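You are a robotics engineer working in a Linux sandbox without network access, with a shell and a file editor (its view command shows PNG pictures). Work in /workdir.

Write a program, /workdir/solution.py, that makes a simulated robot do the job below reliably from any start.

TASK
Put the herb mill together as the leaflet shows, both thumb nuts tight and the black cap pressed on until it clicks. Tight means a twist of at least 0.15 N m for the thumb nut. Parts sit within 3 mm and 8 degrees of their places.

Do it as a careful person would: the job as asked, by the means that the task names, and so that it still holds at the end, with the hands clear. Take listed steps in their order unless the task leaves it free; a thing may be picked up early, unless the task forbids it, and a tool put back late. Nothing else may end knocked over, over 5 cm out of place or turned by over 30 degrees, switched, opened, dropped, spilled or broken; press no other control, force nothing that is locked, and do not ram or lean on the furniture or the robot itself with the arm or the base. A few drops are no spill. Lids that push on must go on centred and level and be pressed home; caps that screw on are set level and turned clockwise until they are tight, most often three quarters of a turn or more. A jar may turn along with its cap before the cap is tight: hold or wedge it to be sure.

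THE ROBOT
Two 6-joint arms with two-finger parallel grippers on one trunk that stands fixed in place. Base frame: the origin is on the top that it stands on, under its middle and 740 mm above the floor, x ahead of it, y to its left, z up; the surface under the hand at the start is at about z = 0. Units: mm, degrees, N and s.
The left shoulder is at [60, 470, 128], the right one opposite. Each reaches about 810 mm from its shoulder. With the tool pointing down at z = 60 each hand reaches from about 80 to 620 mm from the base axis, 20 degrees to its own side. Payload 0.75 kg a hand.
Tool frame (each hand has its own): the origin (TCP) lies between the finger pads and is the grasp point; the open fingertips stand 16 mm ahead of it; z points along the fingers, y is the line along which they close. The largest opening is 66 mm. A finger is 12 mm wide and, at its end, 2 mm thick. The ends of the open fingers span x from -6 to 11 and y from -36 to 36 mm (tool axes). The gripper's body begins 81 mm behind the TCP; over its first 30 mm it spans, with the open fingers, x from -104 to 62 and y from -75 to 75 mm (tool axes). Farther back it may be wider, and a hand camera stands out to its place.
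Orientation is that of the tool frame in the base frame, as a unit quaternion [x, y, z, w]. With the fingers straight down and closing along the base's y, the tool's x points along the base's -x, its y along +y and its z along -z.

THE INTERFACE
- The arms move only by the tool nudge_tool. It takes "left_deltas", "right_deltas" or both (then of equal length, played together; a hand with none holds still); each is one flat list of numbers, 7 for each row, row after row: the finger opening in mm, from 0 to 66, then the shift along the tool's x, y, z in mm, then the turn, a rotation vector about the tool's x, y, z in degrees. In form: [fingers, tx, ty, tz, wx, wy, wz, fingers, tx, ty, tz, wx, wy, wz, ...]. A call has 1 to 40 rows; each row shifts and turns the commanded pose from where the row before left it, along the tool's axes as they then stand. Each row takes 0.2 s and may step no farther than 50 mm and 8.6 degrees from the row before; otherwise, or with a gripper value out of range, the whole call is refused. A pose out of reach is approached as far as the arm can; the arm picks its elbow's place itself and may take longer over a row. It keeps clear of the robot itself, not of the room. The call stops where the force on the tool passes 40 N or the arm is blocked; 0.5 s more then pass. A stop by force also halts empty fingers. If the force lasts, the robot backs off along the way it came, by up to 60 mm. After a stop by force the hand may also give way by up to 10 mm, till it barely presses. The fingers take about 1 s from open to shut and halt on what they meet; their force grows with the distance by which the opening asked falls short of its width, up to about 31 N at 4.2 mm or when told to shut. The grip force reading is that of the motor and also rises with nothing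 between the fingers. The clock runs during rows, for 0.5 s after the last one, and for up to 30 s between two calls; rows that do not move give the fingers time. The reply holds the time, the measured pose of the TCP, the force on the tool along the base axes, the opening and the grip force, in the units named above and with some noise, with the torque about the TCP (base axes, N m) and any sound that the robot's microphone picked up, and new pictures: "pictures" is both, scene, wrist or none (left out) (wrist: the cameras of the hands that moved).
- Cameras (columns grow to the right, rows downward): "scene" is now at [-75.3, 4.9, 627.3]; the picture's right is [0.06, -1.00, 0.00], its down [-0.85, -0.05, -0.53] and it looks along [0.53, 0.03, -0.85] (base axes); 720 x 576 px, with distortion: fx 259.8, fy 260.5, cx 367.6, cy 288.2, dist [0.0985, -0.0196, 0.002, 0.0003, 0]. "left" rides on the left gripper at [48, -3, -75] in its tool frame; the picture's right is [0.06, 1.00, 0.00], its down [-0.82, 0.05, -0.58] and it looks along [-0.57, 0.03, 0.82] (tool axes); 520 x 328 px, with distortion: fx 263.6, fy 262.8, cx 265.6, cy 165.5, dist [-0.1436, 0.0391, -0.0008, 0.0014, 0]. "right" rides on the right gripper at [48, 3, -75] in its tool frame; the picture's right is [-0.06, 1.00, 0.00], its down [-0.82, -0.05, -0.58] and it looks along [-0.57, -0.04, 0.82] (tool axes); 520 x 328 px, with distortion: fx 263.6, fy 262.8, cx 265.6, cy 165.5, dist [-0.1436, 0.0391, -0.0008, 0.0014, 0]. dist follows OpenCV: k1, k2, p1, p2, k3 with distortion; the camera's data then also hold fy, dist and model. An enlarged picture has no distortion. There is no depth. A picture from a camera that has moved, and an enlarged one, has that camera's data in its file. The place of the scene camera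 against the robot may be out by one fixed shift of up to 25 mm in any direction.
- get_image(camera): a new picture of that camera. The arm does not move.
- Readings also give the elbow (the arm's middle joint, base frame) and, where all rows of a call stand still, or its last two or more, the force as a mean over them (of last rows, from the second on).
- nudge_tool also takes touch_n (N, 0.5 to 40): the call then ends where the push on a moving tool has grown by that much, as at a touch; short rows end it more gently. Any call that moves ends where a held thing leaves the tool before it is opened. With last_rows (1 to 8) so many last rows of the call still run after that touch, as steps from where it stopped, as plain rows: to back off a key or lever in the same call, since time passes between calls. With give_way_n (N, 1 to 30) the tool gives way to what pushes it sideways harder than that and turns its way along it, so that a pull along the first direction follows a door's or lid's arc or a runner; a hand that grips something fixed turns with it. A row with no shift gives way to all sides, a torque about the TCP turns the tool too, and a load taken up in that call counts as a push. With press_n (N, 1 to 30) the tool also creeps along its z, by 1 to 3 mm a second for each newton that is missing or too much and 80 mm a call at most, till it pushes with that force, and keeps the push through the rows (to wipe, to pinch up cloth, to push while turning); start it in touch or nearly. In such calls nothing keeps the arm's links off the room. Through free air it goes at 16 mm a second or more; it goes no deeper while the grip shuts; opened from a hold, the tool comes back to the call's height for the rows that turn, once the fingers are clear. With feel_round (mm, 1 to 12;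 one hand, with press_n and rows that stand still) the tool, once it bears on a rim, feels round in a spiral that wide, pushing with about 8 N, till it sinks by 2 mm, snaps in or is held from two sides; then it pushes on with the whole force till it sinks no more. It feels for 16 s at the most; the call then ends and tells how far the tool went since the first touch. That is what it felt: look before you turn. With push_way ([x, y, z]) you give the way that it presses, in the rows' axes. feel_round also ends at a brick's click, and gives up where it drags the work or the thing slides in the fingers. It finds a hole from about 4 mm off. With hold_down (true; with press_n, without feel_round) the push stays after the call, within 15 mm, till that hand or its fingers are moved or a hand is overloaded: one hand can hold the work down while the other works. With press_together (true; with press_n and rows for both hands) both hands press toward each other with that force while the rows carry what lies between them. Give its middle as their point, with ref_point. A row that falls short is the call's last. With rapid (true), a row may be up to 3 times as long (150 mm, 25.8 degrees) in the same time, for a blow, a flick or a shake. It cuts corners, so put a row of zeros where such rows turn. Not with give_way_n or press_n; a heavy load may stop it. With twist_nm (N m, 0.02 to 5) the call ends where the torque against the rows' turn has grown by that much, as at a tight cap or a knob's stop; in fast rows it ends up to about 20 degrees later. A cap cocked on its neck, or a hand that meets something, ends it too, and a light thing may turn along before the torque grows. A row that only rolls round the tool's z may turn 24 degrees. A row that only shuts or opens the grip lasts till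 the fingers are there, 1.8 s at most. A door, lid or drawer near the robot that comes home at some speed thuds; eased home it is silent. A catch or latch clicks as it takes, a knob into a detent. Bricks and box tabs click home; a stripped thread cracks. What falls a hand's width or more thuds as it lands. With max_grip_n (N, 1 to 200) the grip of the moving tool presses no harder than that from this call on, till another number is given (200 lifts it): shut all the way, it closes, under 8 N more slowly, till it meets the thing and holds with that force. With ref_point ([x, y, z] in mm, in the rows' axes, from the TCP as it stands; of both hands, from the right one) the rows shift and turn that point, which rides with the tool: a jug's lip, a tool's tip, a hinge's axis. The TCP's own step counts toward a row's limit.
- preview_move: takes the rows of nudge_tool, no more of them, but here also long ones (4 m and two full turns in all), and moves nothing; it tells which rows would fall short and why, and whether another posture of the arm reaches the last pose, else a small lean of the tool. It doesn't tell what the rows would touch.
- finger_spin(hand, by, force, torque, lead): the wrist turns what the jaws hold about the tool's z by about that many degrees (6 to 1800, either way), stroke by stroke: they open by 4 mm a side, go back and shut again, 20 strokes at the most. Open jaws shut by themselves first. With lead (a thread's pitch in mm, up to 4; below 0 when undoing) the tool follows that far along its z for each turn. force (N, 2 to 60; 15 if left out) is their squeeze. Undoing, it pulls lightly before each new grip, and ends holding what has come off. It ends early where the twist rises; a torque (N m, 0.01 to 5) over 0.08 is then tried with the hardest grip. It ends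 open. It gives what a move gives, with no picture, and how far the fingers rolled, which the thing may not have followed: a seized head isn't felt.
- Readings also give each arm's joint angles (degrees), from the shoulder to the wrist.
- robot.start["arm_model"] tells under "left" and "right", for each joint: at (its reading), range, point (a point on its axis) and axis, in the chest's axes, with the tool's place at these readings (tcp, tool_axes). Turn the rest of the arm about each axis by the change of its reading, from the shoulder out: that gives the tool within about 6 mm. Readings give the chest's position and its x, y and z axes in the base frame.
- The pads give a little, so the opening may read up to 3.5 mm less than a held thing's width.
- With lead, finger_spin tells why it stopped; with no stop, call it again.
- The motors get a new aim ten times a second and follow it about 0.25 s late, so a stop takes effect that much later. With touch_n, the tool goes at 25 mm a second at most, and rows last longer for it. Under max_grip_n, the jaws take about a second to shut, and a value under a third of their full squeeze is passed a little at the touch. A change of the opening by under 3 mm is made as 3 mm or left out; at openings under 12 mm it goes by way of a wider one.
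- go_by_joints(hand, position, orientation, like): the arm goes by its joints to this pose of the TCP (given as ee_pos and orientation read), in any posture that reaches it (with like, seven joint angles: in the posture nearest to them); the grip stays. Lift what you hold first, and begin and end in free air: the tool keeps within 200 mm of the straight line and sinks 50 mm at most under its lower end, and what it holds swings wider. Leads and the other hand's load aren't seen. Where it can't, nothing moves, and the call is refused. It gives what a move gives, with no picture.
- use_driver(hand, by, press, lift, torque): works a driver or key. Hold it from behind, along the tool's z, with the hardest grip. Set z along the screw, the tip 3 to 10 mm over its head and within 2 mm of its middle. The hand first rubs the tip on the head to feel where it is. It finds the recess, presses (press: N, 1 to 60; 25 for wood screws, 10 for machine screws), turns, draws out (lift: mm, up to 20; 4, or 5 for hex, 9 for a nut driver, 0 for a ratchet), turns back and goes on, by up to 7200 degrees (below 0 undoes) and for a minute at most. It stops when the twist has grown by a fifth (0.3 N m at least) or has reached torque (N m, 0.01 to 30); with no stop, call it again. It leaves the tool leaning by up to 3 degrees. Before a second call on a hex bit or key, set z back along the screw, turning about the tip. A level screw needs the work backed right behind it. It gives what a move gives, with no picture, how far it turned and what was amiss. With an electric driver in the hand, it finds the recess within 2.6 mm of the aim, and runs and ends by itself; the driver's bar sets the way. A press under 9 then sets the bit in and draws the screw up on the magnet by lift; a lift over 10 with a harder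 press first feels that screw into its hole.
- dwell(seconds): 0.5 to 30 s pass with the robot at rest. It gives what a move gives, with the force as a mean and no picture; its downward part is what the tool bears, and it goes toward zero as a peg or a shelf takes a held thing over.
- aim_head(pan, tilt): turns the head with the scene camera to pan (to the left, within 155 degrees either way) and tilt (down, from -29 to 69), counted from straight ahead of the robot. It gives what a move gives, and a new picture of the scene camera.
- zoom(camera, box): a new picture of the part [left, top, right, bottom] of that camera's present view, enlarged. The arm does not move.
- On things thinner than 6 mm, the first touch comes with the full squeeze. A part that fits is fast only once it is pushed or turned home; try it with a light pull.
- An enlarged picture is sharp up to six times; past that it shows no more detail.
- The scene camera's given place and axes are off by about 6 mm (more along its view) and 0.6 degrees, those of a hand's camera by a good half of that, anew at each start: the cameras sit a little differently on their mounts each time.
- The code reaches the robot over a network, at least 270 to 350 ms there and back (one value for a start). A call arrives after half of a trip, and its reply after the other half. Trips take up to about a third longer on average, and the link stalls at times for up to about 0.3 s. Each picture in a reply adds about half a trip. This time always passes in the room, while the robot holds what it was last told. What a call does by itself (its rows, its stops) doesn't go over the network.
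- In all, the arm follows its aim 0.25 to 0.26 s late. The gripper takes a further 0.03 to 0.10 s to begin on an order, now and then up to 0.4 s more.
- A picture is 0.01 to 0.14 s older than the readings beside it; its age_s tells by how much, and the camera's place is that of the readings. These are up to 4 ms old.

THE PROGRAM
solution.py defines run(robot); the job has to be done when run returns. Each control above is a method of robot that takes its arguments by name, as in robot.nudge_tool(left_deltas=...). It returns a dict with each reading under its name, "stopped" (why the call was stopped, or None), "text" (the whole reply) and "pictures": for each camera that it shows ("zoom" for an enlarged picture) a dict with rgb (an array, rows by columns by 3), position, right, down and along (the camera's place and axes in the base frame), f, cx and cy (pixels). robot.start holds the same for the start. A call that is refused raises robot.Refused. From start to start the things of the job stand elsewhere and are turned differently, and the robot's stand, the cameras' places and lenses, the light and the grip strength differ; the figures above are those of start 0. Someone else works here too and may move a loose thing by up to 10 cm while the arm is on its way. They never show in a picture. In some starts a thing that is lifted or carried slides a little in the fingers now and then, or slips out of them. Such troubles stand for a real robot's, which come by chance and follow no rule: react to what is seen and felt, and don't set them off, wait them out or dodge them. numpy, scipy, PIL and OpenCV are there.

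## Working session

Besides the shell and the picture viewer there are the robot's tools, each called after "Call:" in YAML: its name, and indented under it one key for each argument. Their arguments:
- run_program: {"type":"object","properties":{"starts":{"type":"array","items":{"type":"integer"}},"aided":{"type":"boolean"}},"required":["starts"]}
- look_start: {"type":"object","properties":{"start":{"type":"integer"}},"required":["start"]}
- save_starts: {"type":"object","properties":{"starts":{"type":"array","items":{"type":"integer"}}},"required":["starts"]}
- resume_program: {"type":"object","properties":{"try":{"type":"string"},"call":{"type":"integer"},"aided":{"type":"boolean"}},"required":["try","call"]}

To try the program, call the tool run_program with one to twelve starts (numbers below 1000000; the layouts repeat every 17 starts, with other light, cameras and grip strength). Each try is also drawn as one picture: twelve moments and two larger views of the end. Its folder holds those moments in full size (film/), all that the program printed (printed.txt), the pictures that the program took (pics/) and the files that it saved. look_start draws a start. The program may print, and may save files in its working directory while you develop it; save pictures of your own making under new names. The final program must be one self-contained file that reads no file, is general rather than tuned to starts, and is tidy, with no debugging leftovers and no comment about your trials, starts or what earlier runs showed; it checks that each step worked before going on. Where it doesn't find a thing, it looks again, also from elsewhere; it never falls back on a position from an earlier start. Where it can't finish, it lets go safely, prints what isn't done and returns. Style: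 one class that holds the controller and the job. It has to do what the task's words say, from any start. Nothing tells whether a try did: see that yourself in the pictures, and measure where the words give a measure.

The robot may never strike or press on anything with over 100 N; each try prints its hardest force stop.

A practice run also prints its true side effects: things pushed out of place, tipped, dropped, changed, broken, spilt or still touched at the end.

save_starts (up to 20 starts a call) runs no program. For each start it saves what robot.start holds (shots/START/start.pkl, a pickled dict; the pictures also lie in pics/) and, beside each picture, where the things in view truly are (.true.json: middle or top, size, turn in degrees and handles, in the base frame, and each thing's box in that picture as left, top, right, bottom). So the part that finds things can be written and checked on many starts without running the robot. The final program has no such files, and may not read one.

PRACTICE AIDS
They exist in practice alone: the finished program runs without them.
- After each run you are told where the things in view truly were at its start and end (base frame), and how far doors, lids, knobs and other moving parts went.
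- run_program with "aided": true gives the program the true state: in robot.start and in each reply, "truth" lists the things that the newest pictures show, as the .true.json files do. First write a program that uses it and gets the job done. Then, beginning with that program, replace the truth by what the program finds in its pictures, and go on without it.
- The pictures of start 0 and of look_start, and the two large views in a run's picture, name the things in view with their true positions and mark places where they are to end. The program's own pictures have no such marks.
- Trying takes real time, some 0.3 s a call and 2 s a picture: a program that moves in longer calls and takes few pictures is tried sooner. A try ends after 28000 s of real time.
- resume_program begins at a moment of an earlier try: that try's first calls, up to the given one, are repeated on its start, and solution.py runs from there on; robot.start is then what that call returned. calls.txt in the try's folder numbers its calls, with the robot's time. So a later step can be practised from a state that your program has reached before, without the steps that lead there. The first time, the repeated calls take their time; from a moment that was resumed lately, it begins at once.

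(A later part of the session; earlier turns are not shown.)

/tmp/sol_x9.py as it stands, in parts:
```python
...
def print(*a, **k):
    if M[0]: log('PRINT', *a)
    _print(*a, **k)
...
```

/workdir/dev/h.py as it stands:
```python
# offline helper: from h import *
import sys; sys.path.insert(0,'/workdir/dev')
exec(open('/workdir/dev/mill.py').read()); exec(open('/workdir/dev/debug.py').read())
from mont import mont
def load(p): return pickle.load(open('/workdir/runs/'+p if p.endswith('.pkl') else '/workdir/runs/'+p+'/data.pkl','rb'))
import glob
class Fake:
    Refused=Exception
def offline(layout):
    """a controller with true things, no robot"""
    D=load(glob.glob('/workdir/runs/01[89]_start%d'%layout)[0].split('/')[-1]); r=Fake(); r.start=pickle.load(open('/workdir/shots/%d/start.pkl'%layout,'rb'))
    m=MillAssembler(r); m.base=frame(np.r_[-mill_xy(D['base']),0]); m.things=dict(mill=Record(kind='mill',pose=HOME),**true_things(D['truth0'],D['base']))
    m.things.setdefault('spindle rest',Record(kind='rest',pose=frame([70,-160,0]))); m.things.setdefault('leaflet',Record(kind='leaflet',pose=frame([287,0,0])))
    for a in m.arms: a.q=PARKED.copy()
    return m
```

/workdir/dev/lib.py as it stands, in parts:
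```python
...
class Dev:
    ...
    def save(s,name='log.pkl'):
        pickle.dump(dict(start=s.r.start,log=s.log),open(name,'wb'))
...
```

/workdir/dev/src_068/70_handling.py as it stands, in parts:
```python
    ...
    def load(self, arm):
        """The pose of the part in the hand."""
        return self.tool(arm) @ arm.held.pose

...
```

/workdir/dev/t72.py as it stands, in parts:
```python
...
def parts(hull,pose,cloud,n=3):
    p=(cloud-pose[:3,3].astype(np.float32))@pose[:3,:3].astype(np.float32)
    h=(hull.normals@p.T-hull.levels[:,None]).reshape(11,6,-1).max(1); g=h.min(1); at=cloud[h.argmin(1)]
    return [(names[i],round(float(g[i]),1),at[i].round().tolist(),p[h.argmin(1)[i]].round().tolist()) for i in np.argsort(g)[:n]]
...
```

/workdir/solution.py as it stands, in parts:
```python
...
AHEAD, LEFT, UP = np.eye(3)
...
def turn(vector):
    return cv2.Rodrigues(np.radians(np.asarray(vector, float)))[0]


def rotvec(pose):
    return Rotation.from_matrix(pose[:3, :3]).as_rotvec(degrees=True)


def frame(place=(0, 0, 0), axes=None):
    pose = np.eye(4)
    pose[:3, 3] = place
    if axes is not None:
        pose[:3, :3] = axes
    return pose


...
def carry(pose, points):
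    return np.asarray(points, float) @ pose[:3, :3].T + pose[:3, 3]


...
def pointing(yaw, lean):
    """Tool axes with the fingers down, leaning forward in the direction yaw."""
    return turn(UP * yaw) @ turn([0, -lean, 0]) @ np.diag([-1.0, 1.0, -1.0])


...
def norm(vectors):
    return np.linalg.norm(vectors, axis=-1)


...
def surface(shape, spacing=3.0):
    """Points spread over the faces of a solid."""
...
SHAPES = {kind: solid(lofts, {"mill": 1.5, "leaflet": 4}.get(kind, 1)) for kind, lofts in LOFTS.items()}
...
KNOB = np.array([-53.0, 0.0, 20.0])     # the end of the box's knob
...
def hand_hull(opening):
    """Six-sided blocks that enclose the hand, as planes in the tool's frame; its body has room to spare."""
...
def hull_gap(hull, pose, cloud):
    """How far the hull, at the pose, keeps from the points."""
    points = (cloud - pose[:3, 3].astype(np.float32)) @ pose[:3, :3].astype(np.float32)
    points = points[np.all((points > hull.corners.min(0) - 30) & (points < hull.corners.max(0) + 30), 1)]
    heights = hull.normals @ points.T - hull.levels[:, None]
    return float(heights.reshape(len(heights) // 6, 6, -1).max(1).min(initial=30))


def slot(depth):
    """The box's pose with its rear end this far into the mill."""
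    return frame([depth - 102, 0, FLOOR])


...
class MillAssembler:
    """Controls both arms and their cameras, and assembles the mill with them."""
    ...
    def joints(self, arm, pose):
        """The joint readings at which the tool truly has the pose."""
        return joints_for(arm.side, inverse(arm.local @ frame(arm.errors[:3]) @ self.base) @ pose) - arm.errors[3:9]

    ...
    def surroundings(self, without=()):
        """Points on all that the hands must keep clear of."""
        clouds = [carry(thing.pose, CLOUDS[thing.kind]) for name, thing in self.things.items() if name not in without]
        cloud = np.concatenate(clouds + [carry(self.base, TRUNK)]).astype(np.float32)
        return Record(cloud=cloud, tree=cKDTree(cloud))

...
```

Call:
run_program:
  starts: [106,107,108,111,112,113,114,115,116,117,118,119]

```text
start 106: the program ran to its end; ended at 1639 s after 664 calls; force stops 0; side effects: none; picture: runs/068_start106/film.png
truly, at the start (base frame, mm): mill box middle [222.0, 169.0, 19.0], turned -30.0 degrees; burr spindle middle [298.0, -148.0, 58.0], turned 79.0 degrees; burr ring middle [197.0, -279.0, 10.0], turned 58.0 degrees; mill hopper middle [387.0, 413.0, 24.0], turned 125.0 degrees; hopper lid middle [404.0, 228.0, 8.0], turned -173.0 degrees; setting collar middle [159.0, 22.0, 5.0], turned 126.0 degrees; crank handle middle [452.0, -32.0, 17.0], turned 51.0 degrees; thumb nut middle [403.0, -260.0, 7.0], turned -144.0 degrees; thumb nut middle [373.0, -383.0, 7.0], turned 112.0 degrees; spindle cap middle [333.0, 134.0, 8.0], turned 157.0 degrees; spindle rest middle [420.0, -130.0, 11.0], turned -90.0 degrees; leaflet middle [639.0, 30.0, 133.0], turned -90.0 degrees
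truly, at the end (base frame, mm): mill box middle [335.0, 30.0, 27.0], turned -91.0 degrees; burr spindle middle [350.0, 30.0, 111.0], turned -30.0 degrees; mill hopper middle [351.0, 29.0, 100.0], turned -90.0 degrees; hopper lid middle [351.0, 29.0, 132.0], turned -142.0 degrees; setting collar middle [350.0, 29.0, 144.0], turned 170.0 degrees; crank handle middle [351.0, -1.0, 165.0], turned -89.0 degrees; thumb nut middle [350.0, 90.0, 89.0], turned 141.0 degrees; thumb nut middle [350.0, -30.0, 89.0], turned -175.0 degrees; spindle cap middle [350.0, 30.0, 169.0], turned 172.0 degrees
Attempt 1 to fit the ring failed: the ring slipped out of the fingers.
Attempt 1 to fit the second nut failed: the second nut slipped out of the fingers.
The herb mill is put together.

start 107: the program ran to its end; ended at 1342 s after 603 calls; force stops 0; side effects: none; picture: runs/068_start107/film.png
truly, at the start (base frame, mm): mill box middle [196.0, 236.0, 19.0], turned 134.0 degrees; burr spindle middle [426.0, 35.0, 58.0], turned -169.0 degrees; burr ring middle [168.0, 91.0, 10.0], turned -112.0 degrees; mill hopper middle [396.0, 284.0, 24.0], turned -107.0 degrees; hopper lid middle [206.0, 411.0, 8.0], turned 126.0 degrees; setting collar middle [114.0, -185.0, 5.0], turned 154.0 degrees; crank handle middle [113.0, -3.0, 17.0], turned 180.0 degrees; thumb nut middle [335.0, -252.0, 7.0], turned 58.0 degrees; thumb nut middle [161.0, -132.0, 7.0], turned 86.0 degrees; spindle cap middle [341.0, -348.0, 8.0], turned 32.0 degrees
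truly, at the end (base frame, mm): mill box middle [286.0, 80.0, 27.0], turned -90.0 degrees; burr spindle middle [299.0, 80.0, 111.0], turned 86.0 degrees; mill hopper middle [299.0, 80.0, 100.0], turned -90.0 degrees; hopper lid middle [299.0, 80.0, 132.0], turned -129.0 degrees; setting collar middle [299.0, 80.0, 144.0], turned 63.0 degrees; crank handle middle [297.0, 49.0, 165.0], turned -93.0 degrees; thumb nut middle [300.0, 20.0, 89.0], turned 116.0 degrees; thumb nut middle [300.0, 140.0, 89.0], turned 153.0 degrees; spindle cap middle [299.0, 80.0, 169.0], turned -13.0 degrees
Attempt 1 to fit the second nut failed: the second nut is not where it was.
The herb mill is put together.

start 108: the program ran to its end; ended at 1294 s after 561 calls; force stops 0; side effects: none; picture: runs/068_start108/film.png
truly, at the start (base frame, mm): mill box middle [205.0, 331.0, 19.0], turned -62.0 degrees; burr spindle middle [407.0, 56.0, 58.0], turned -104.0 degrees; burr ring middle [175.0, 15.0, 10.0], turned 176.0 degrees; mill hopper middle [418.0, 437.0, 24.0], turned -160.0 degrees; hopper lid middle [232.0, 461.0, 8.0], turned 178.0 degrees; setting collar middle [361.0, -225.0, 5.0], turned -103.0 degrees; crank handle middle [181.0, -237.0, 17.0], turned -9.0 degrees; thumb nut middle [183.0, -154.0, 7.0], turned 12.0 degrees; thumb nut middle [65.0, -274.0, 7.0], turned 65.0 degrees; spindle cap middle [214.0, 191.0, 8.0], turned -170.0 degrees; spindle rest middle [370.0, -80.0, 11.0], turned -90.0 degrees; leaflet middle [582.0, 97.0, 133.0], turned -90.0 degrees
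truly, at the end (base frame, mm): mill box middle [286.0, 79.0, 27.0], turned -90.0 degrees; burr spindle middle [300.0, 81.0, 111.0], turned 147.0 degrees; mill hopper middle [300.0, 81.0, 100.0], turned -90.0 degrees; hopper lid middle [300.0, 81.0, 132.0], turned -108.0 degrees; setting collar middle [300.0, 81.0, 144.0], turned -147.0 degrees; crank handle middle [298.0, 50.0, 165.0], turned -92.0 degrees; thumb nut middle [300.0, 20.0, 89.0], turned 25.0 degrees; thumb nut middle [300.0, 140.0, 89.0], turned -9.0 degrees; spindle cap middle [299.0, 82.0, 169.0], turned -140.0 degrees
The herb mill is put together.

start 111: the program ran to its end; ended at 1353 s after 585 calls; force stops 0; side effects: none; picture: runs/068_start111/film.png
truly, at the start (base frame, mm): mill box middle [182.0, 72.0, 19.0], turned 136.0 degrees; burr spindle middle [481.0, 117.0, 58.0], turned -7.0 degrees; burr ring middle [343.0, -88.0, 10.0], turned -11.0 degrees; mill hopper middle [428.0, 240.0, 24.0], turned 67.0 degrees; hopper lid middle [282.0, 430.0, 8.0], turned 67.0 degrees; setting collar middle [302.0, -156.0, 5.0], turned -150.0 degrees; crank handle middle [377.0, -223.0, 17.0], turned 105.0 degrees; thumb nut middle [533.0, -254.0, 7.0], turned -128.0 degrees; thumb nut middle [248.0, -91.0, 7.0], turned -111.0 degrees; spindle cap middle [446.0, -295.0, 8.0], turned -7.0 degrees; spindle rest middle [420.0, -130.0, 11.0], turned -90.0 degrees; leaflet middle [639.0, 30.0, 133.0], turned -90.0 degrees
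truly, at the end (base frame, mm): mill box middle [336.0, 31.0, 27.0], turned -90.0 degrees; burr spindle middle [350.0, 30.0, 111.0], turned -85.0 degrees; burr ring middle [350.0, 30.0, 78.0], turned -69.0 degrees; mill hopper middle [350.0, 30.0, 100.0], turned 91.0 degrees; hopper lid middle [350.0, 30.0, 132.0], turned 171.0 degrees; setting collar middle [350.0, 30.0, 144.0], turned 149.0 degrees; crank handle middle [352.0, -1.0, 165.0], turned -86.0 degrees; thumb nut middle [350.0, -30.0, 89.0], turned -44.0 degrees; thumb nut middle [350.0, 90.0, 89.0], turned -162.0 degrees; spindle cap middle [350.0, 30.0, 169.0], turned 82.0 degrees
Attempt 1 to fit the box failed: the box is not home.
The herb mill is put together.

start 112: the program ran to its end; ended at 1615 s after 751 calls; force stops 0; side effects: none; picture: runs/068_start112/film.png
truly, at the start (base frame, mm): mill box middle [162.0, 315.0, 19.0], turned -33.0 degrees; burr spindle middle [446.0, 7.0, 58.0], turned -74.0 degrees; burr ring middle [205.0, 115.0, 10.0], turned -15.0 degrees; mill hopper middle [341.0, 388.0, 24.0], turned 47.0 degrees; hopper lid middle [328.0, 244.0, 8.0], turned 47.0 degrees; setting collar middle [346.0, -62.0, 5.0], turned -18.0 degrees; crank handle middle [225.0, -139.0, 17.0], turned -118.0 degrees; thumb nut middle [249.0, -294.0, 7.0], turned -107.0 degrees; thumb nut middle [228.0, -25.0, 7.0], turned 22.0 degrees; spindle cap middle [306.0, -291.0, 8.0], turned 102.0 degrees; leaflet middle [616.0, 100.0, 133.0], turned -84.0 degrees
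truly, at the end (base frame, mm): mill box middle [336.0, 79.0, 27.0], turned -90.0 degrees; burr spindle middle [350.0, 79.0, 111.0], turned -153.0 degrees; mill hopper middle [350.0, 79.0, 100.0], turned 90.0 degrees; hopper lid middle [350.0, 79.0, 132.0], turned 107.0 degrees; setting collar middle [350.0, 79.0, 144.0], turned -110.0 degrees; crank handle middle [348.0, 47.0, 165.0], turned -92.0 degrees; thumb nut middle [350.0, 140.0, 89.0], turned -166.0 degrees; thumb nut middle [350.0, 20.0, 89.0], turned 23.0 degrees; spindle cap middle [350.0, 78.0, 169.0], turned 46.0 degrees
Attempt 1 to fit the box failed: the box is not home.
Attempt 2 to fit the box failed: the box is not home.
The herb mill is put together.

start 113: the program ran to its end; ended at 1394 s after 592 calls; force stops 0; side effects: none; picture: runs/068_start113/film.png
truly, at the start (base frame, mm): mill box middle [81.0, 263.0, 19.0], turned -24.0 degrees; burr spindle middle [481.0, -277.0, 58.0], turned -125.0 degrees; burr ring middle [324.0, -304.0, 10.0], turned 174.0 degrees; mill hopper middle [381.0, 237.0, 24.0], turned 114.0 degrees; hopper lid middle [153.0, 51.0, 8.0], turned -18.0 degrees; setting collar middle [286.0, -138.0, 5.0], turned -19.0 degrees; crank handle middle [122.0, -268.0, 17.0], turned 14.0 degrees; thumb nut middle [428.0, -197.0, 7.0], turned 71.0 degrees; thumb nut middle [128.0, -69.0, 7.0], turned 122.0 degrees; spindle cap middle [288.0, -86.0, 8.0], turned 97.0 degrees; spindle rest middle [370.0, -130.0, 11.0], turned -90.0 degrees; leaflet middle [569.0, -21.0, 133.0], turned -91.0 degrees
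truly, at the end (base frame, mm): mill box middle [286.0, 30.0, 27.0], turned -90.0 degrees; burr spindle middle [301.0, 30.0, 111.0], turned -31.0 degrees; mill hopper middle [300.0, 30.0, 100.0], turned -90.0 degrees; hopper lid middle [301.0, 30.0, 132.0], turned 3.0 degrees; setting collar middle [301.0, 29.0, 144.0], turned -64.0 degrees; crank handle middle [300.0, -1.0, 165.0], turned -92.0 degrees; thumb nut middle [300.0, 90.0, 89.0], turned 104.0 degrees; thumb nut middle [300.0, -30.0, 89.0], turned -63.0 degrees; spindle cap middle [301.0, 30.0, 169.0], turned 68.0 degrees
Attempt 1 to fit the ring failed: the ring is not where it was.
The herb mill is put together.

start 114: the program ran to its end; ended at 1468 s after 658 calls; force stops 1, the hardest at 40 N; side effects: none; picture: runs/068_start114/film.png
truly, at the start (base frame, mm): mill box middle [247.0, 172.0, 19.0], turned 167.0 degrees; burr spindle middle [150.0, -238.0, 58.0], turned -150.0 degrees; burr ring middle [326.0, -143.0, 10.0], turned -108.0 degrees; mill hopper middle [338.0, 348.0, 24.0], turned 85.0 degrees; hopper lid middle [138.0, 301.0, 8.0], turned 103.0 degrees; setting collar middle [193.0, -57.0, 5.0], turned 152.0 degrees; crank handle middle [226.0, 23.0, 17.0], turned 154.0 degrees; thumb nut middle [247.0, -255.0, 7.0], turned 170.0 degrees; thumb nut middle [292.0, -375.0, 7.0], turned -70.0 degrees; spindle cap middle [305.0, -439.0, 8.0], turned 95.0 degrees; leaflet middle [580.0, 144.0, 133.0], turned -103.0 degrees; spindle rest middle [420.0, -130.0, 11.0], turned -90.0 degrees
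truly, at the end (base frame, mm): mill box middle [335.0, 31.0, 27.0], turned -90.0 degrees; burr ring middle [350.0, 30.0, 78.0], turned -167.0 degrees; mill hopper middle [350.0, 31.0, 100.0], turned -90.0 degrees; hopper lid middle [350.0, 30.0, 132.0], turned -123.0 degrees; setting collar middle [350.0, 30.0, 144.0], turned 92.0 degrees; crank handle middle [352.0, -1.0, 165.0], turned -85.0 degrees; thumb nut middle [350.0, 90.0, 89.0], turned -40.0 degrees; thumb nut middle [350.0, -30.0, 89.0], turned -28.0 degrees; spindle cap middle [350.0, 30.0, 169.0], turned -76.0 degrees
Attempt 1 to fit the second nut failed: the second nut is not where it was.
Attempt 1 to fit the crank failed: the crank does not sit in its place.
The herb mill is put together.

start 115: the program ran to its end; ended at 1477 s after 668 calls; force stops 0; side effects: none; picture: runs/068_start115/film.png
truly, at the start (base frame, mm): mill box middle [142.0, 248.0, 19.0], turned 125.0 degrees; burr spindle middle [167.0, -146.0, 58.0], turned 3.0 degrees; burr ring middle [367.0, -191.0, 10.0], turned 40.0 degrees; mill hopper middle [425.0, 236.0, 24.0], turned -103.0 degrees; hopper lid middle [352.0, 399.0, 8.0], turned 116.0 degrees; setting collar middle [354.0, -306.0, 5.0], turned 106.0 degrees; crank handle middle [114.0, -199.0, 17.0], turned -73.0 degrees; thumb nut middle [564.0, -216.0, 7.0], turned 70.0 degrees; thumb nut middle [252.0, -303.0, 7.0], turned -37.0 degrees; spindle cap middle [366.0, -256.0, 8.0], turned 165.0 degrees; spindle rest middle [420.0, -80.0, 11.0], turned -90.0 degrees; leaflet middle [628.0, 156.0, 133.0], turned -95.0 degrees
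truly, at the end (base frame, mm): mill box middle [335.0, 79.0, 27.0], turned -89.0 degrees; burr ring middle [350.0, 80.0, 78.0], turned 10.0 degrees; mill hopper middle [349.0, 80.0, 100.0], turned -90.0 degrees; hopper lid middle [349.0, 80.0, 132.0], turned -167.0 degrees; setting collar middle [349.0, 80.0, 144.0], turned 60.0 degrees; crank handle middle [349.0, 49.0, 165.0], turned -90.0 degrees; thumb nut middle [350.0, 20.0, 89.0], turned 146.0 degrees; thumb nut middle [350.0, 140.0, 89.0], turned -139.0 degrees; spindle cap middle [348.0, 80.0, 169.0], turned 134.0 degrees
The herb mill is put together.

start 116: the program ran to its end; ended at 1436 s after 615 calls; force stops 0; side effects: none; picture: runs/068_start116/film.png
truly, at the start (base frame, mm): mill box middle [151.0, -43.0, 19.0], turned 178.0 degrees; burr spindle middle [240.0, 88.0, 66.0], turned -167.0 degrees; burr ring middle [167.0, 87.0, 10.0], turned -8.0 degrees; mill hopper middle [422.0, 387.0, 24.0], turned 0.0 degrees; hopper lid middle [242.0, 266.0, 8.0], turned 166.0 degrees; setting collar middle [371.0, -165.0, 5.0], turned -102.0 degrees; crank handle middle [263.0, -215.0, 17.0], turned 126.0 degrees; thumb nut middle [144.0, -195.0, 7.0], turned -74.0 degrees; thumb nut middle [389.0, -249.0, 7.0], turned -19.0 degrees; spindle cap middle [106.0, -273.0, 8.0], turned -151.0 degrees; spindle rest middle [370.0, -80.0, 11.0], turned -90.0 degrees; leaflet middle [592.0, 71.0, 133.0], turned -91.0 degrees
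truly, at the end (base frame, mm): mill box middle [286.0, 80.0, 27.0], turned -90.0 degrees; mill hopper middle [299.0, 80.0, 100.0], turned 90.0 degrees; hopper lid middle [300.0, 80.0, 132.0], turned -94.0 degrees; setting collar middle [300.0, 80.0, 144.0], turned -131.0 degrees; crank handle middle [299.0, 49.0, 165.0], turned -90.0 degrees; thumb nut middle [300.0, 20.0, 89.0], turned -63.0 degrees; thumb nut middle [300.0, 140.0, 89.0], turned 26.0 degrees; spindle cap middle [299.0, 80.0, 169.0], turned 77.0 degrees
Attempt 1 to fit the spindle failed: the fingers missed the spindle.
The herb mill is put together.

start 117: the program ran to its end; ended at 1488 s after 674 calls; force stops 0; side effects: none; picture: runs/068_start117/film.png
truly, at the start (base frame, mm): mill box middle [491.0, 318.0, 19.0], turned -94.0 degrees; burr spindle middle [367.0, -211.0, 58.0], turned 91.0 degrees; burr ring middle [325.0, -76.0, 10.0], turned -141.0 degrees; mill hopper middle [459.0, 424.0, 24.0], turned 19.0 degrees; hopper lid middle [243.0, 425.0, 8.0], turned -2.0 degrees; setting collar middle [326.0, -354.0, 5.0], turned 63.0 degrees; crank handle middle [290.0, -241.0, 17.0], turned 167.0 degrees; thumb nut middle [292.0, -142.0, 7.0], turned 42.0 degrees; thumb nut middle [224.0, -335.0, 7.0], turned 119.0 degrees; spindle cap middle [239.0, 111.0, 8.0], turned -24.0 degrees; spindle rest middle [420.0, -80.0, 11.0], turned -90.0 degrees; leaflet middle [609.0, 6.0, 133.0], turned -93.0 degrees
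truly, at the end (base frame, mm): mill box middle [336.0, 81.0, 27.0], turned -90.0 degrees; burr ring middle [349.0, 81.0, 78.0], turned -155.0 degrees; mill hopper middle [350.0, 80.0, 100.0], turned 90.0 degrees; hopper lid middle [351.0, 80.0, 132.0], turned 105.0 degrees; setting collar middle [350.0, 80.0, 144.0], turned -114.0 degrees; crank handle middle [352.0, 49.0, 165.0], turned -87.0 degrees; thumb nut middle [350.0, 20.0, 89.0], turned -12.0 degrees; thumb nut middle [350.0, 140.0, 89.0], turned 25.0 degrees; spindle cap middle [350.0, 80.0, 169.0], turned 52.0 degrees
Attempt 1 to fit the box failed: the box is not home.
The herb mill is put together.

start 118: the program ran to its end; ended at 1418 s after 600 calls; force stops 0; side effects: none; picture: runs/068_start118/film.png
truly, at the start (base frame, mm): mill box middle [454.0, 177.0, 19.0], turned -85.0 degrees; burr spindle middle [495.0, -78.0, 58.0], turned -96.0 degrees; burr ring middle [305.0, 177.0, 10.0], turned 86.0 degrees; mill hopper middle [401.0, 292.0, 24.0], turned -18.0 degrees; hopper lid middle [295.0, 464.0, 8.0], turned 100.0 degrees; setting collar middle [332.0, -240.0, 5.0], turned -134.0 degrees; crank handle middle [471.0, 48.0, 17.0], turned -82.0 degrees; thumb nut middle [484.0, -197.0, 7.0], turned 6.0 degrees; thumb nut middle [435.0, -55.0, 7.0], turned 101.0 degrees; spindle cap middle [230.0, -10.0, 8.0], turned -139.0 degrees; spindle rest middle [420.0, -130.0, 11.0], turned -90.0 degrees; leaflet middle [639.0, 30.0, 133.0], turned -90.0 degrees
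truly, at the end (base frame, mm): mill box middle [335.0, 29.0, 27.0], turned -89.0 degrees; burr spindle middle [350.0, 30.0, 111.0], turned -83.0 degrees; burr ring middle [350.0, 30.0, 78.0], turned 176.0 degrees; mill hopper middle [349.0, 31.0, 100.0], turned 90.0 degrees; hopper lid middle [350.0, 30.0, 132.0], turned -174.0 degrees; setting collar middle [350.0, 31.0, 144.0], turned 161.0 degrees; crank handle middle [350.0, 0.0, 165.0], turned -88.0 degrees; thumb nut middle [350.0, -30.0, 89.0], turned 65.0 degrees; thumb nut middle [350.0, 90.0, 89.0], turned 16.0 degrees; spindle cap middle [350.0, 31.0, 169.0], turned -140.0 degrees
Attempt 1 to fit the hopper failed: the hopper is not where it was.
The herb mill is put together.

start 119: the program ran to its end; ended at 1640 s after 715 calls; force stops 0; side effects: none; picture: runs/068_start119/film.png
truly, at the start (base frame, mm): mill box middle [183.0, 183.0, 19.0], turned 138.0 degrees; burr spindle middle [199.0, 79.0, 58.0], turned 59.0 degrees; burr ring middle [225.0, -64.0, 10.0], turned 167.0 degrees; mill hopper middle [428.0, 297.0, 24.0], turned 131.0 degrees; hopper lid middle [269.0, 396.0, 8.0], turned 68.0 degrees; setting collar middle [192.0, -374.0, 5.0], turned 9.0 degrees; crank handle middle [208.0, -218.0, 17.0], turned 106.0 degrees; thumb nut middle [453.0, -339.0, 7.0], turned -11.0 degrees; thumb nut middle [442.0, -225.0, 7.0], turned -4.0 degrees; spindle cap middle [443.0, -42.0, 8.0], turned 48.0 degrees; spindle rest middle [420.0, -130.0, 11.0], turned -90.0 degrees; leaflet middle [627.0, 25.0, 133.0], turned -91.0 degrees
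truly, at the end (base frame, mm): mill box middle [336.0, 30.0, 27.0], turned -90.0 degrees; mill hopper middle [351.0, 29.0, 100.0], turned 90.0 degrees; hopper lid middle [351.0, 29.0, 132.0], turned 172.0 degrees; setting collar middle [350.0, 29.0, 144.0], turned -111.0 degrees; crank handle middle [350.0, -2.0, 165.0], turned -91.0 degrees; thumb nut middle [350.0, -30.0, 89.0], turned 59.0 degrees; thumb nut middle [350.0, 90.0, 89.0], turned 118.0 degrees; spindle cap middle [350.0, 28.0, 169.0], turned 34.0 degrees
Attempt 1 to fit the second nut failed: the second nut is not where it was.
The herb mill is put together.
```

```bash
cd /workdir/runs; ls 068_start114 | head; ls 068_start114/film; for r in 068_start1*; do echo "$r torque-stops $(grep -ci 'torque' $r/calls.txt) clicks $(grep -ci 'snap\|click' $r/calls.txt) cracks $(grep -ci 'crack' $r/calls.txt) thuds $(grep -ci 'thud' $r/calls.txt)"; done; head -5 068_start114/calls.txt | cut -c1-300; grep -i "force\|stopped" 068_start114/calls.txt | cut -c1-260 | head -20
```

```text
calls.txt
film
film.png
pics
printed.txt
solution.py
00_0s.png
01_43s.png
02_95s.png
03_149s.png
04_217s.png
05_310s.png
06_472s.png
07_651s.png
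08_904s.png
09_1074s.png
10_1257s.png
11_1468s.png
068_start106 torque-stops 0 clicks 0 cracks 0 thuds 0
068_start107 torque-stops 0 clicks 0 cracks 0 thuds 0
068_start108 torque-stops 0 clicks 0 cracks 0 thuds 0
068_start111 torque-stops 0 clicks 0 cracks 0 thuds 0
068_start112 torque-stops 0 clicks 0 cracks 0 thuds 0
068_start113 torque-stops 0 clicks 0 cracks 0 thuds 0
068_start114 torque-stops 0 clicks 0 cracks 0 thuds 0
068_start115 torque-stops 0 clicks 0 cracks 0 thuds 0
068_start116 torque-stops 0 clicks 0 cracks 0 thuds 0
068_start117 torque-stops 0 clicks 0 cracks 0 thuds 0
068_start118 torque-stops 0 clicks 0 cracks 0 thuds 0
068_start119 torque-stops 0 clicks 0 cracks 0 thuds 0
1 1.2 s aim_head
2 2.4 s go_by_joints
3 6.0 s nudge_tool
4 7.1 s go_by_joints
5 10.7 s nudge_tool
```

View /workdir/runs/068_start114/film.png

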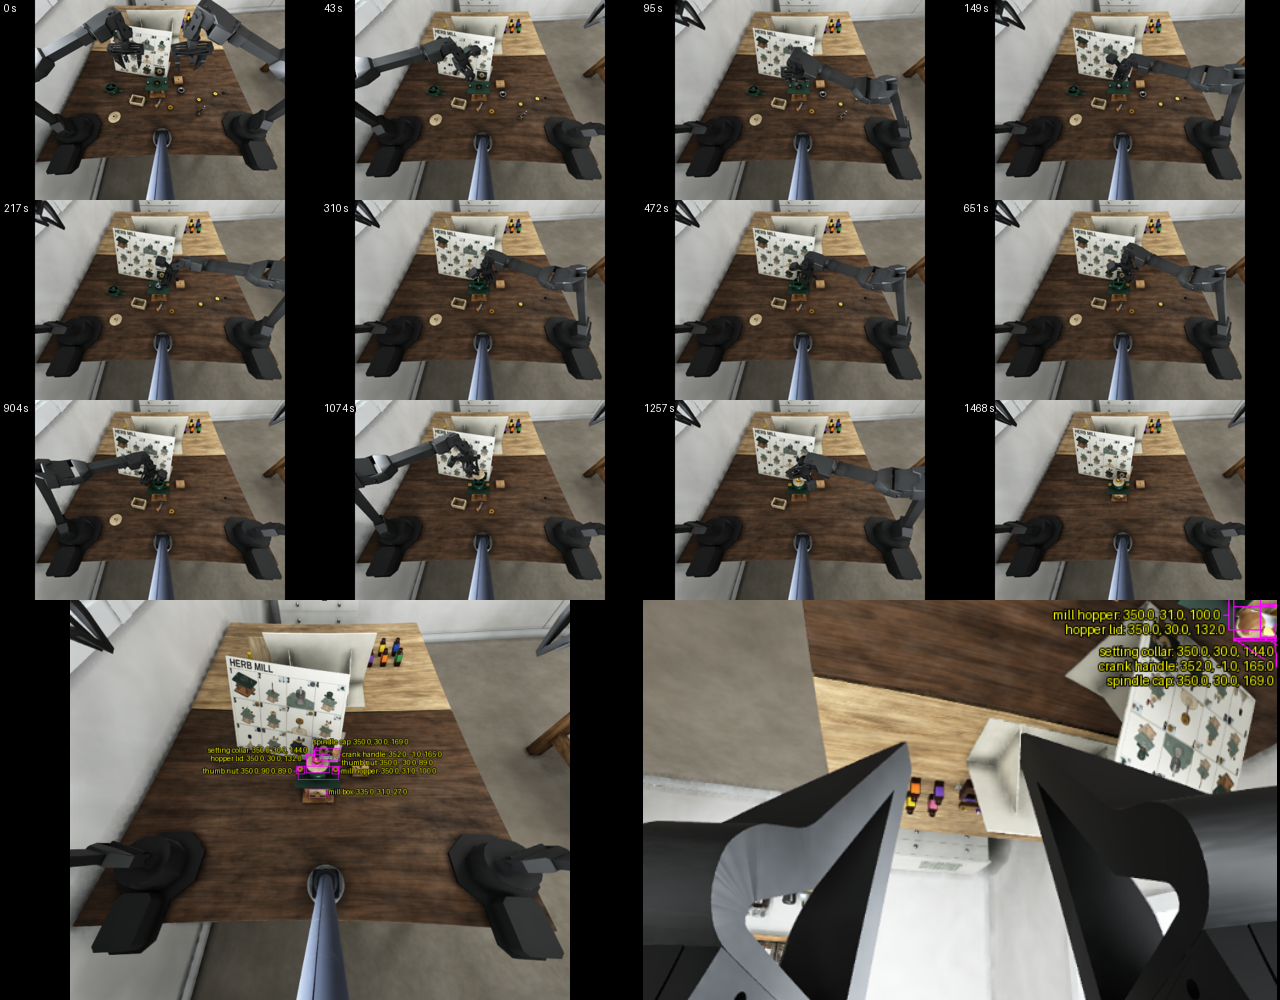

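Call:
look_start:
  start: 7

```text
clock: 0.0
left_ee_pos: [326.6, 135.3, 246.9]
left_orientation: [0.002, 1.0, 0.008, -0.007]
left_contact_force: [-0.4, -0.2, 0.4]
left_ft_torque: [0.0, -0.04, 0.01]
left_gripper_width: 66.0
left_finger_force: 0.1
left_joint angles: [51.4, 15.0, 0.0, 66.5, 0.1, 99.7, 51.2]
left_elbow: [143.9, 364.2, 402.0]
right_ee_pos: [331.5, -118.4, 247.0]
right_orientation: [-0.004, 1.0, -0.007, -0.007]
right_contact_force: [0.7, 0.6, 0.0]
right_ft_torque: [0.01, -0.01, 0.01]
right_gripper_width: 66.0
right_finger_force: 0.0
right_joint angles: [52.3, 18.8, 0.0, 60.9, 0.1, 101.5, 51.7]
right_elbow: [154.0, -349.1, 393.0]
chest position: [0.1, -0.0, 128.0]
chest axes: [[1.0, -0.0002, 0.0], [0.0002, 1.0, 0.0], [0.0, 0.0, 1.0]]
head pan, tilt: [7.9, 60.1]
pictures: runs/069_start7/pics/000_scene.png, runs/069_start7/pics/000_right.png, runs/069_start7/pics/000_left.png
```

```bash
cd /workdir; python3 - <<'E'
import json,glob
for f in sorted(glob.glob('shots/7/pics/*scene*.true.json')):
    d=json.load(open(f)); 
    for t in (d['things'] if isinstance(d,dict) else d): print(t)
E
ls runs | grep -E "start(7|24|41|58|75|92|109)$"; for r in $(ls -d runs/* | grep -E "start(7|24|41|58|75|92|109)$" | tail -2); do echo $r; cat $r/printed.txt | head; done
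```

```text
{'name': 'mill box', 'centre': [215.0, 194.0, 19.0], 'size': [58.0, 105.0, 38.0], 'yaw': 22.0, 'tilt': 0, 'foot_top_z': [0.0, 38.0], 'box': [268, 286, 321, 325]}
{'name': 'burr spindle', 'centre': [361.0, 44.0, 66.0], 'size': [30.0, 30.0, 115.0], 'yaw': -163.0, 'tilt': 0, 'foot_top_z': [8.0, 123.0], 'box': [372, 227, 377, 256]}
{'name': 'burr ring', 'centre': [160.0, -133.0, 10.0], 'size': [46.0, 46.0, 20.0], 'yaw': 128.0, 'tilt': 0, 'foot_top_z': [0.0, 20.0], 'box': [436, 339, 461, 365]}
{'name': 'mill hopper', 'centre': [370.0, 397.0, 24.0], 'size': [139.0, 72.0, 48.0], 'yaw': 78.0, 'tilt': 0, 'foot_top_z': [0.0, 48.0], 'handles': [[370.0, 397.0, 42.0]], 'box': [204, 217, 257, 252]}
{'name': 'hopper lid', 'centre': [202.0, 335.0, 8.0], 'size': [74.0, 74.0, 15.0], 'yaw': 118.0, 'tilt': 0, 'foot_top_z': [0.0, 15.0], 'handles': [[202.0, 335.0, 10.0]], 'box': [214, 291, 250, 322]}
{'name': 'setting collar', 'centre': [302.0, -103.0, 5.0], 'size': [34.0, 34.0, 10.0], 'yaw': -5.0, 'tilt': 0, 'foot_top_z': [0.0, 10.0], 'box': [428, 283, 444, 297]}
{'name': 'crank handle', 'centre': [254.0, -172.0, 17.0], 'size': [77.0, 22.0, 33.0], 'yaw': -22.0, 'tilt': 0, 'foot_top_z': [0.0, 33.0], 'box': [457, 294, 481, 330]}
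{'name': 'thumb nut', 'centre': [536.0, -237.0, 7.0], 'size': [24.0, 24.0, 14.0], 'yaw': 32.0, 'tilt': 0, 'foot_top_z': [0.0, 14.0], 'box': [488, 212, 499, 221]}
{'name': 'thumb nut', 'centre': [309.0, -288.0, 7.0], 'size': [24.0, 24.0, 14.0], 'yaw': -168.0, 'tilt': 0, 'foot_top_z': [0.0, 14.0], 'box': [516, 291, 529, 303]}
{'name': 'spindle cap', 'centre': [421.0, -58.0, 8.0], 'size': [18.0, 18.0, 15.0], 'yaw': -148.0, 'tilt': 0, 'foot_top_z': [0.0, 15.0], 'box': [416, 241, 423, 250]}
{'name': 'spindle rest', 'centre': [420.0, -130.0, 11.0], 'size': [64.0, 64.0, 22.0], 'yaw': -90.0, 'tilt': 0, 'foot_top_z': [0.0, 22.0], 'box': [435, 233, 464, 263]}
{'name': 'leaflet', 'centre': [586.0, 128.0, 133.0], 'size': [420.0, 193.0, 265.0], 'yaw': -95.0, 'tilt': 0, 'foot_top_z': [0.0, 265.0], 'box': [262, 66, 460, 231]}
018_start7
047_start24
053_start7
055_start58
061_start75
063_start7
069_start7
runs/063_start7
runs/069_start7cat: runs/063_start7/printed.txt: No such file or directory
cat: runs/069_start7/printed.txt: No such file or directory
```

```bash
cd /workdir; ls runs/061_start75 | head -30; ls runs/061_start75/pics | head -40; cat runs/061_start75/printed.txt; ls runs/018_start7/pics | head -40
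```

```text
calls.txt
film
film.png
log.txt
o0165_orient.jpg
o0165_search_mill.jpg
o0192_found_spindle.jpg
o0195_found_spindle.jpg
o0199_inspect.jpg
o0201_inspect.jpg
o0224_orient.jpg
o0224_search_mill.jpg
o0354_orient.jpg
o0354_search_mill.jpg
pics
printed.txt
solution.py
st
000_left.json
000_left.png
000_right.json
000_right.png
000_scene.json
000_scene.png
001_scene.json
001_scene.png
007_scene.json
007_scene.png
008_zoom.json
008_zoom.png
009_zoom.json
009_zoom.png
010_zoom.json
010_zoom.png
011_zoom.json
011_zoom.png
012_zoom.json
012_zoom.png
013_zoom.json
013_zoom.png
014_zoom.json
014_zoom.png
016_zoom.json
016_zoom.png
020_zoom.json
020_zoom.png
022_zoom.json
022_zoom.png
024_zoom.json
024_zoom.png
027_zoom.json
027_zoom.png
030_zoom.json
030_zoom.png
032_zoom.json
032_zoom.png
035_zoom.json
035_zoom.png
Attempt 1 to fit the spindle failed: the right arm was stopped: stopped in row 7 (right hand): the force on the tool passed its limit at 41 N (the readings are from after the stop); the commanded pose is now the measured one.
Attempt 2 to fit the spindle failed: the spindle is nowhere to be seen.
Attempt 3 to fit the spindle failed: the spindle is nowhere to be seen.
Giving up: it was not possible to fit the spindle. Parts not fitted: spindle, ring, hopper, first nut, second nut, lid, collar, crank, cap, box.
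000_left.json
000_left.png
000_right.json
000_right.png
000_scene.json
000_scene.png
001_scene.json
001_scene.png
007_scene.json
007_scene.png
008_zoom.json
008_zoom.png
009_scene.json
009_scene.png
010_zoom.json
010_zoom.png
011_zoom.json
011_zoom.png
012_zoom.json
012_zoom.png
013_zoom.json
013_zoom.png
014_zoom.json
014_zoom.png
015_zoom.json
015_zoom.png
016_zoom.json
016_zoom.png
```

View /workdir/runs/069_start7/pics/000_left.png

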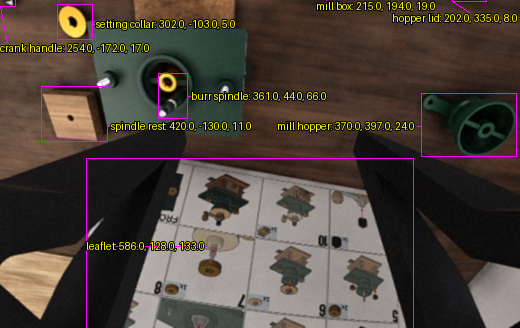

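```bash
cd /workdir; python3 - <<'E'
from PIL import Image
import glob
fs=['runs/061_start75/pics/%03d_zoom.png'%k for k in (20,22,24,27,30,32)]+['runs/061_start75/o0199_inspect.jpg','runs/061_start75/o0201_inspect.jpg','runs/061_start75/o0165_orient.jpg']
W=Image.new('RGB',(1560,984))
for k,f in enumerate(fs):
    im=Image.open(f); im.thumbnail((520,328)); W.paste(im,(k%3*520,k//3*328))
W.save('m.png')
E
```

```text
(no output)
```

View /workdir/m.png

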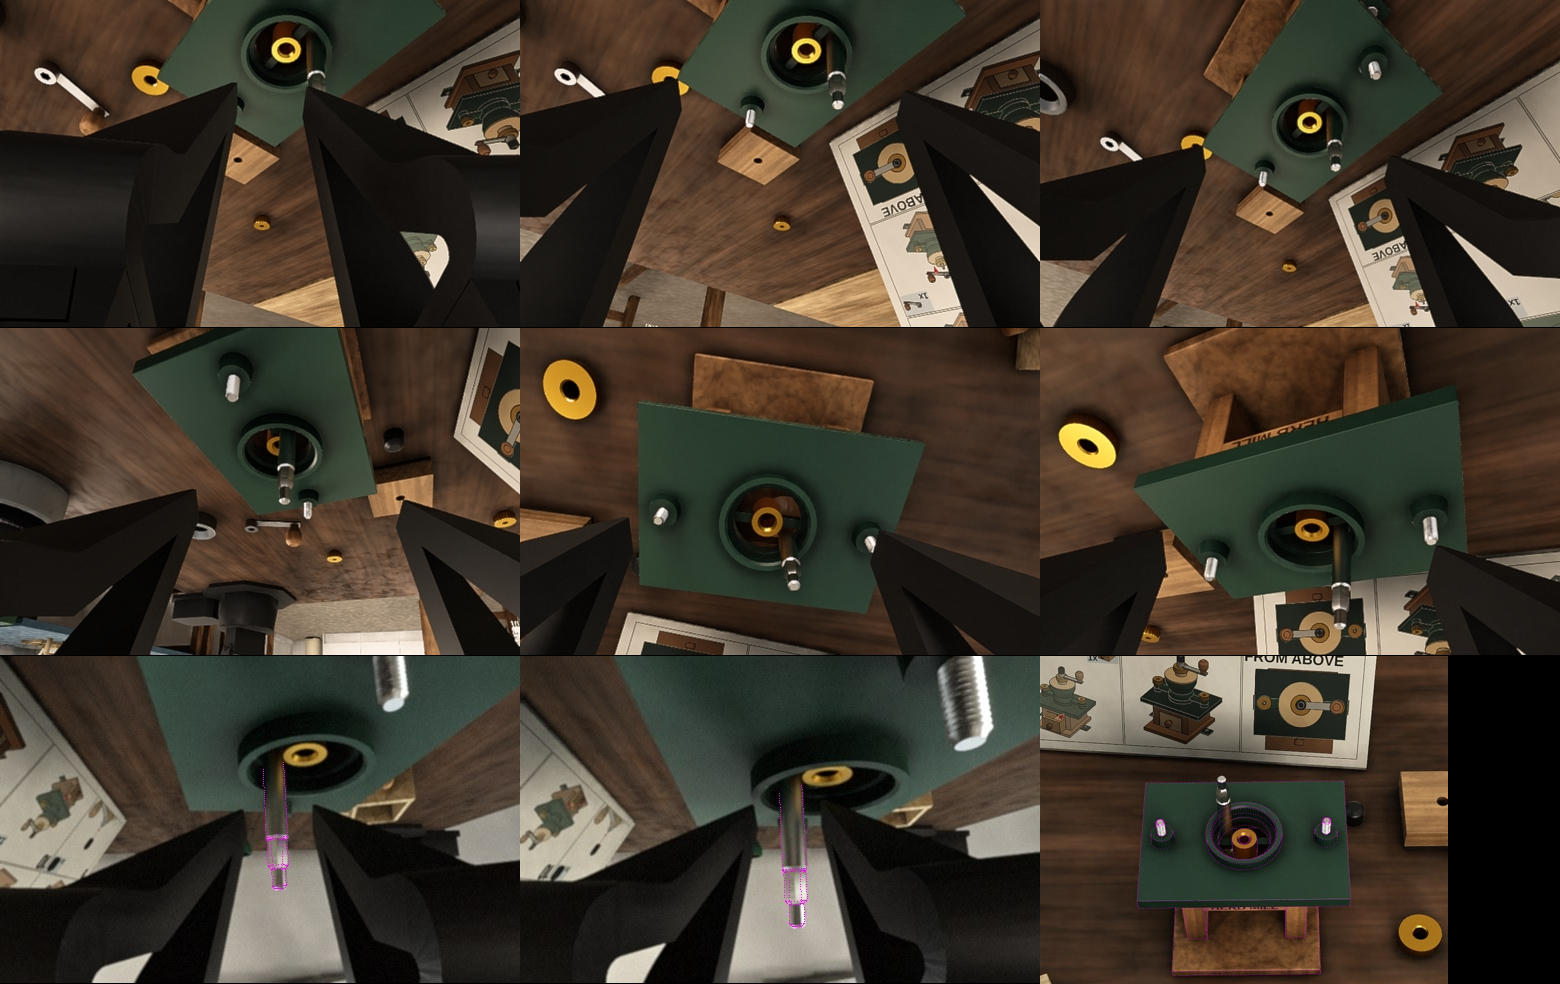

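```bash
cd /workdir/dev; cmp ../solution.py ../runs/068_start106/solution.py && cp ../solution.py solution_068.py; cat t72.py | head -20; cat > t80.py <<'E'
from h import *
from t72 import parts
import time
from scipy.optimize import minimize
m=MillAssembler.__new__(MillAssembler); vars(m).update(load('064_start93/st/cap.pkl')); room=m.surroundings(['box'])
for a in m.arms: print(a.side,a.errors)
near=room.cloud[norm(room.cloud[:,:2])<130]; 
dense=np.concatenate([carry(t.pose,surface(SHAPES[t.kind],2)) for n,t in m.things.items() if n in m.fitted+['mill']]).astype(np.float32)
dense=dense[dense[:,0]<20]
box=surface(SHAPES['box'],1.5).astype(np.float32); box=box[box[:,0]<-20]
LO=np.array([-62,-90,22,-135,9,-168]); HI=np.array([76.6,64,170,135,116,168])
def pose(x,depth,op,f):
    axes=turn(x[:3])@np.diag([-1.,1,-1]); T=frame(KNOB+[0,x[3],x[4]]-axes@[0,f*op/2,16],axes)
    return T
def ev(a,x,depth,op,f):
    T=pose(x,depth,op,f); H=hand_hull(op); T=frame([-12,0,0])@T
    for _ in range(5):
        g=hull_gap(H,T,box); T=frame([min(g,8),0,0])@T
    gb=hull_gap(H,T,box); W=slot(depth)@T; q=m.joints(a,W)
    return W,q,hull_gap(H,W,dense),carry(W,H.corners)[:,2].min(),gb,T
rng=np.random.default_rng(0); out=[]
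if __name__=='__main__':
  t=time.time(); a=m.arms[0]
  while time.time()-t<100:
    op=int(rng.choice([0,66])); f=rng.choice([-1,1])
    R=turn([0,rng.uniform(-10,30),0])@pointing(-90,rng.uniform(0,60))@turn(UP*rng.uniform(0,360))
    x=np.r_[rotvec(frame(axes=R@np.diag([-1.,1,-1]))),0,0]
    def c(x):
        W,q,g,low,gb,T=ev(a,x,88,op,f)
        return -min(g,low,6)+3*np.maximum(0,np.r_[LO-q,q-HI]).sum()+5*abs(gb)+2*max(0,norm(x[3:5])-7)
    if c(x)>40: continue
    r=minimize(c,x,method='Nelder-Mead',options=dict(maxfev=200,initial_simplex=np.r_[[x],x+np.diag([8,8,8,3,3])]))
    W,q,g,low,gb,T=ev(a,r.x,88,op,f); out.append((round(r.fun,1),op,f,r.x.round(1),q.round(),round(g,1),round(low),W[:3,2].round(2),W[:3,0].round(2),parts(hand_hull(op),W,dense,1)))
  for o in sorted(out,key=lambda o:o[0])[:14]: print(*o)
E
python3 t80.py
```

```text
from h import *
names=['f1','f2','base','rail']*2+['cam','back','wrist']
def parts(hull,pose,cloud,n=3):
    p=(cloud-pose[:3,3].astype(np.float32))@pose[:3,:3].astype(np.float32)
    h=(hull.normals@p.T-hull.levels[:,None]).reshape(11,6,-1).max(1); g=h.min(1); at=cloud[h.argmin(1)]
    return [(names[i],round(float(g[i]),1),at[i].round().tolist(),p[h.argmin(1)[i]].round().tolist()) for i in np.argsort(g)[:n]]
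if __name__=='__main__':
 for run,calls in (('064_start127',(669,678,679,697,714,723,725,790,795,840,841)),('064_start93',(591,592,652,668,669))):
  for c in calls:
    m=MillAssembler.__new__(MillAssembler); vars(m).update(load('%s/st/%d.pkl'%(run,c))); a=m.arms[0]
    room=m.surroundings(); T=m.tool(a)
    print(run,c,a.q.round(),T[:3,3].round(1),T[:3,2].round(2),T[:3,1].round(2),parts(hand_hull(7),T,room.cloud),'box',round(m.load_gap('box',m.load(a),room),1), 'loc',difference(a.local,HOME).round(1))
left [ 7.23  1.42 -1.38 -1.45 -0.19  0.16  4.    2.28  0.28  1.77  1.09 -6.56  0.08 -0.34  0.04]
right [ 3.9  -5.47 -1.16 -0.41  0.06  0.28  1.66  0.88 -1.    0.43  5.67  4.6   0.05 -0.02 -0.02]
-0.6 66 -1 [-19.3  -0.7 -17.6   3.4   5.7] [ 76.   3. 128.  10.  29.  46.] 0.6 10 [-0.04 -0.33 -0.94] [-0.95  0.29 -0.06] [('f1', 0.6, [-54.0, 7.0, 67.0], [-17.0, -36.0, -18.0])]
1.3 0 -1 [-30.2 -21.5 -77.3   3.3   4.6] [ 77.   2. 134.  39.  13. -44.] -1.3 28 [-0.04 -0.56 -0.83] [-0.19  0.82 -0.54] [('f1', -1.3, [-54.0, 12.0, 67.0], [-15.0, 11.0, -19.0])]
1.6 0 1 [-19.7  29.2  96.6   4.3   5.5] [ 76.   3. 131.  29.  18. 146.] -1.6 30 [-0.06 -0.51 -0.86] [ 0.18 -0.85  0.5 ] [('f1', -1.6, [-54.0, 10.0, 67.0], [15.0, -11.0, -18.0])]
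2.1 0 1 [-27.8 -17.3 -78.8   4.6   4.4] [ 76.   3. 130.  29.  20. -35.] -2.1 28 [-0.07 -0.5  -0.86] [-0.18  0.86 -0.48] [('f1', -2.1, [-54.0, 10.0, 67.0], [-15.0, 11.0, -19.0])]
3.7 66 1 [-25.   51.7 124.8   3.    5. ] [ 72.   4. 145. 132.  16.  71.] -3.4 -2 [ 0.03 -0.72 -0.7 ] [ 0.68 -0.5   0.54] [('cam', -3.4, [-9.0, 67.0, 96.0], [44.0, -12.0, -72.0])]
3.9 66 1 [-15.7  46.  135.8   1.6   4.6] [ 73.   2. 140.  77.   9. 136.] -3.8 -3 [-0.   -0.61 -0.79] [ 0.79 -0.49  0.37] [('cam', -3.8, [-11.0, 64.0, 96.0], [41.0, -12.0, -73.0])]
4.1 0 -1 [-40.  -22.6 -60.   -1.    2. ] [ 77.   3. 140. 110.  10. -98.] -4.1 25 [-0.03 -0.69 -0.72] [-0.46  0.65 -0.61] [('f1', -4.1, [-54.0, 21.0, 67.0], [-17.0, 10.0, -27.0])]
4.3 0 -1 [-20.3   8.8  14.    4.5   5.1] [ 77.   6. 123.  16.  32.  74.] -4.3 31 [-0.11 -0.36 -0.93] [-0.96 -0.21  0.19] [('f1', -4.3, [-54.0, 32.0, 67.0], [-16.0, 9.0, -28.0])]
4.8 0 -1 [-42.5 -22.5 -56.1  -0.3   1. ] [  77.    3.  142.  124.   13. -109.] -4.8 24 [-0.02 -0.72 -0.69] [-0.52  0.6  -0.61] [('f1', -4.8, [-54.0, 26.0, 67.0], [-18.0, 10.0, -31.0])]
4.9 66 1 [ -14.   -24.4 -165.9    0.6    5.2] [  77.    4.  126.   16.   34. -108.] -4.9 13 [-0.13 -0.3  -0.94] [ 0.97  0.18 -0.19] [('cam', -4.9, [-7.0, 69.0, 96.0], [64.0, 0.0, -74.0])]
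5.2 0 -1 [-41.6 -15.7 -42.9   2.3   4.5] [ 77.   2. 140. 106.  10. -76.] -5.0 28 [-0.02 -0.69 -0.73] [-0.71  0.52 -0.47] [('f1', -5.0, [-54.0, 30.0, 65.0], [-14.0, 10.0, -28.0])]
5.2 66 1 [-28.6   0.2 -64.6   6.7   2.2] [ 77.   6. 122.  29.  36. -15.] -5.1 27 [-0.25 -0.38 -0.89] [-0.44  0.86 -0.24] [('f1', -5.1, [-54.0, 32.0, 67.0], [4.0, 43.0, -32.0])]
5.3 0 1 [-17.4  56.9 132.4   0.    5.4] [ 76.   2. 142. 120.  13.  96.] -5.3 29 [-0.03 -0.72 -0.69] [ 0.79 -0.44  0.42] [('f1', -5.3, [-54.0, 36.0, 67.0], [14.0, -10.0, -34.0])]
5.4 66 -1 [-59.7 -24.5 -66.    4.2   4.8] [  57.   15.  142.  114.   45. -127.] -5.3 -3 [-0.22 -0.84 -0.49] [-0.39  0.54 -0.75] [('f1', -5.3, [18.0, 45.0, 32.0], [-12.0, 44.0, -37.0])]
```

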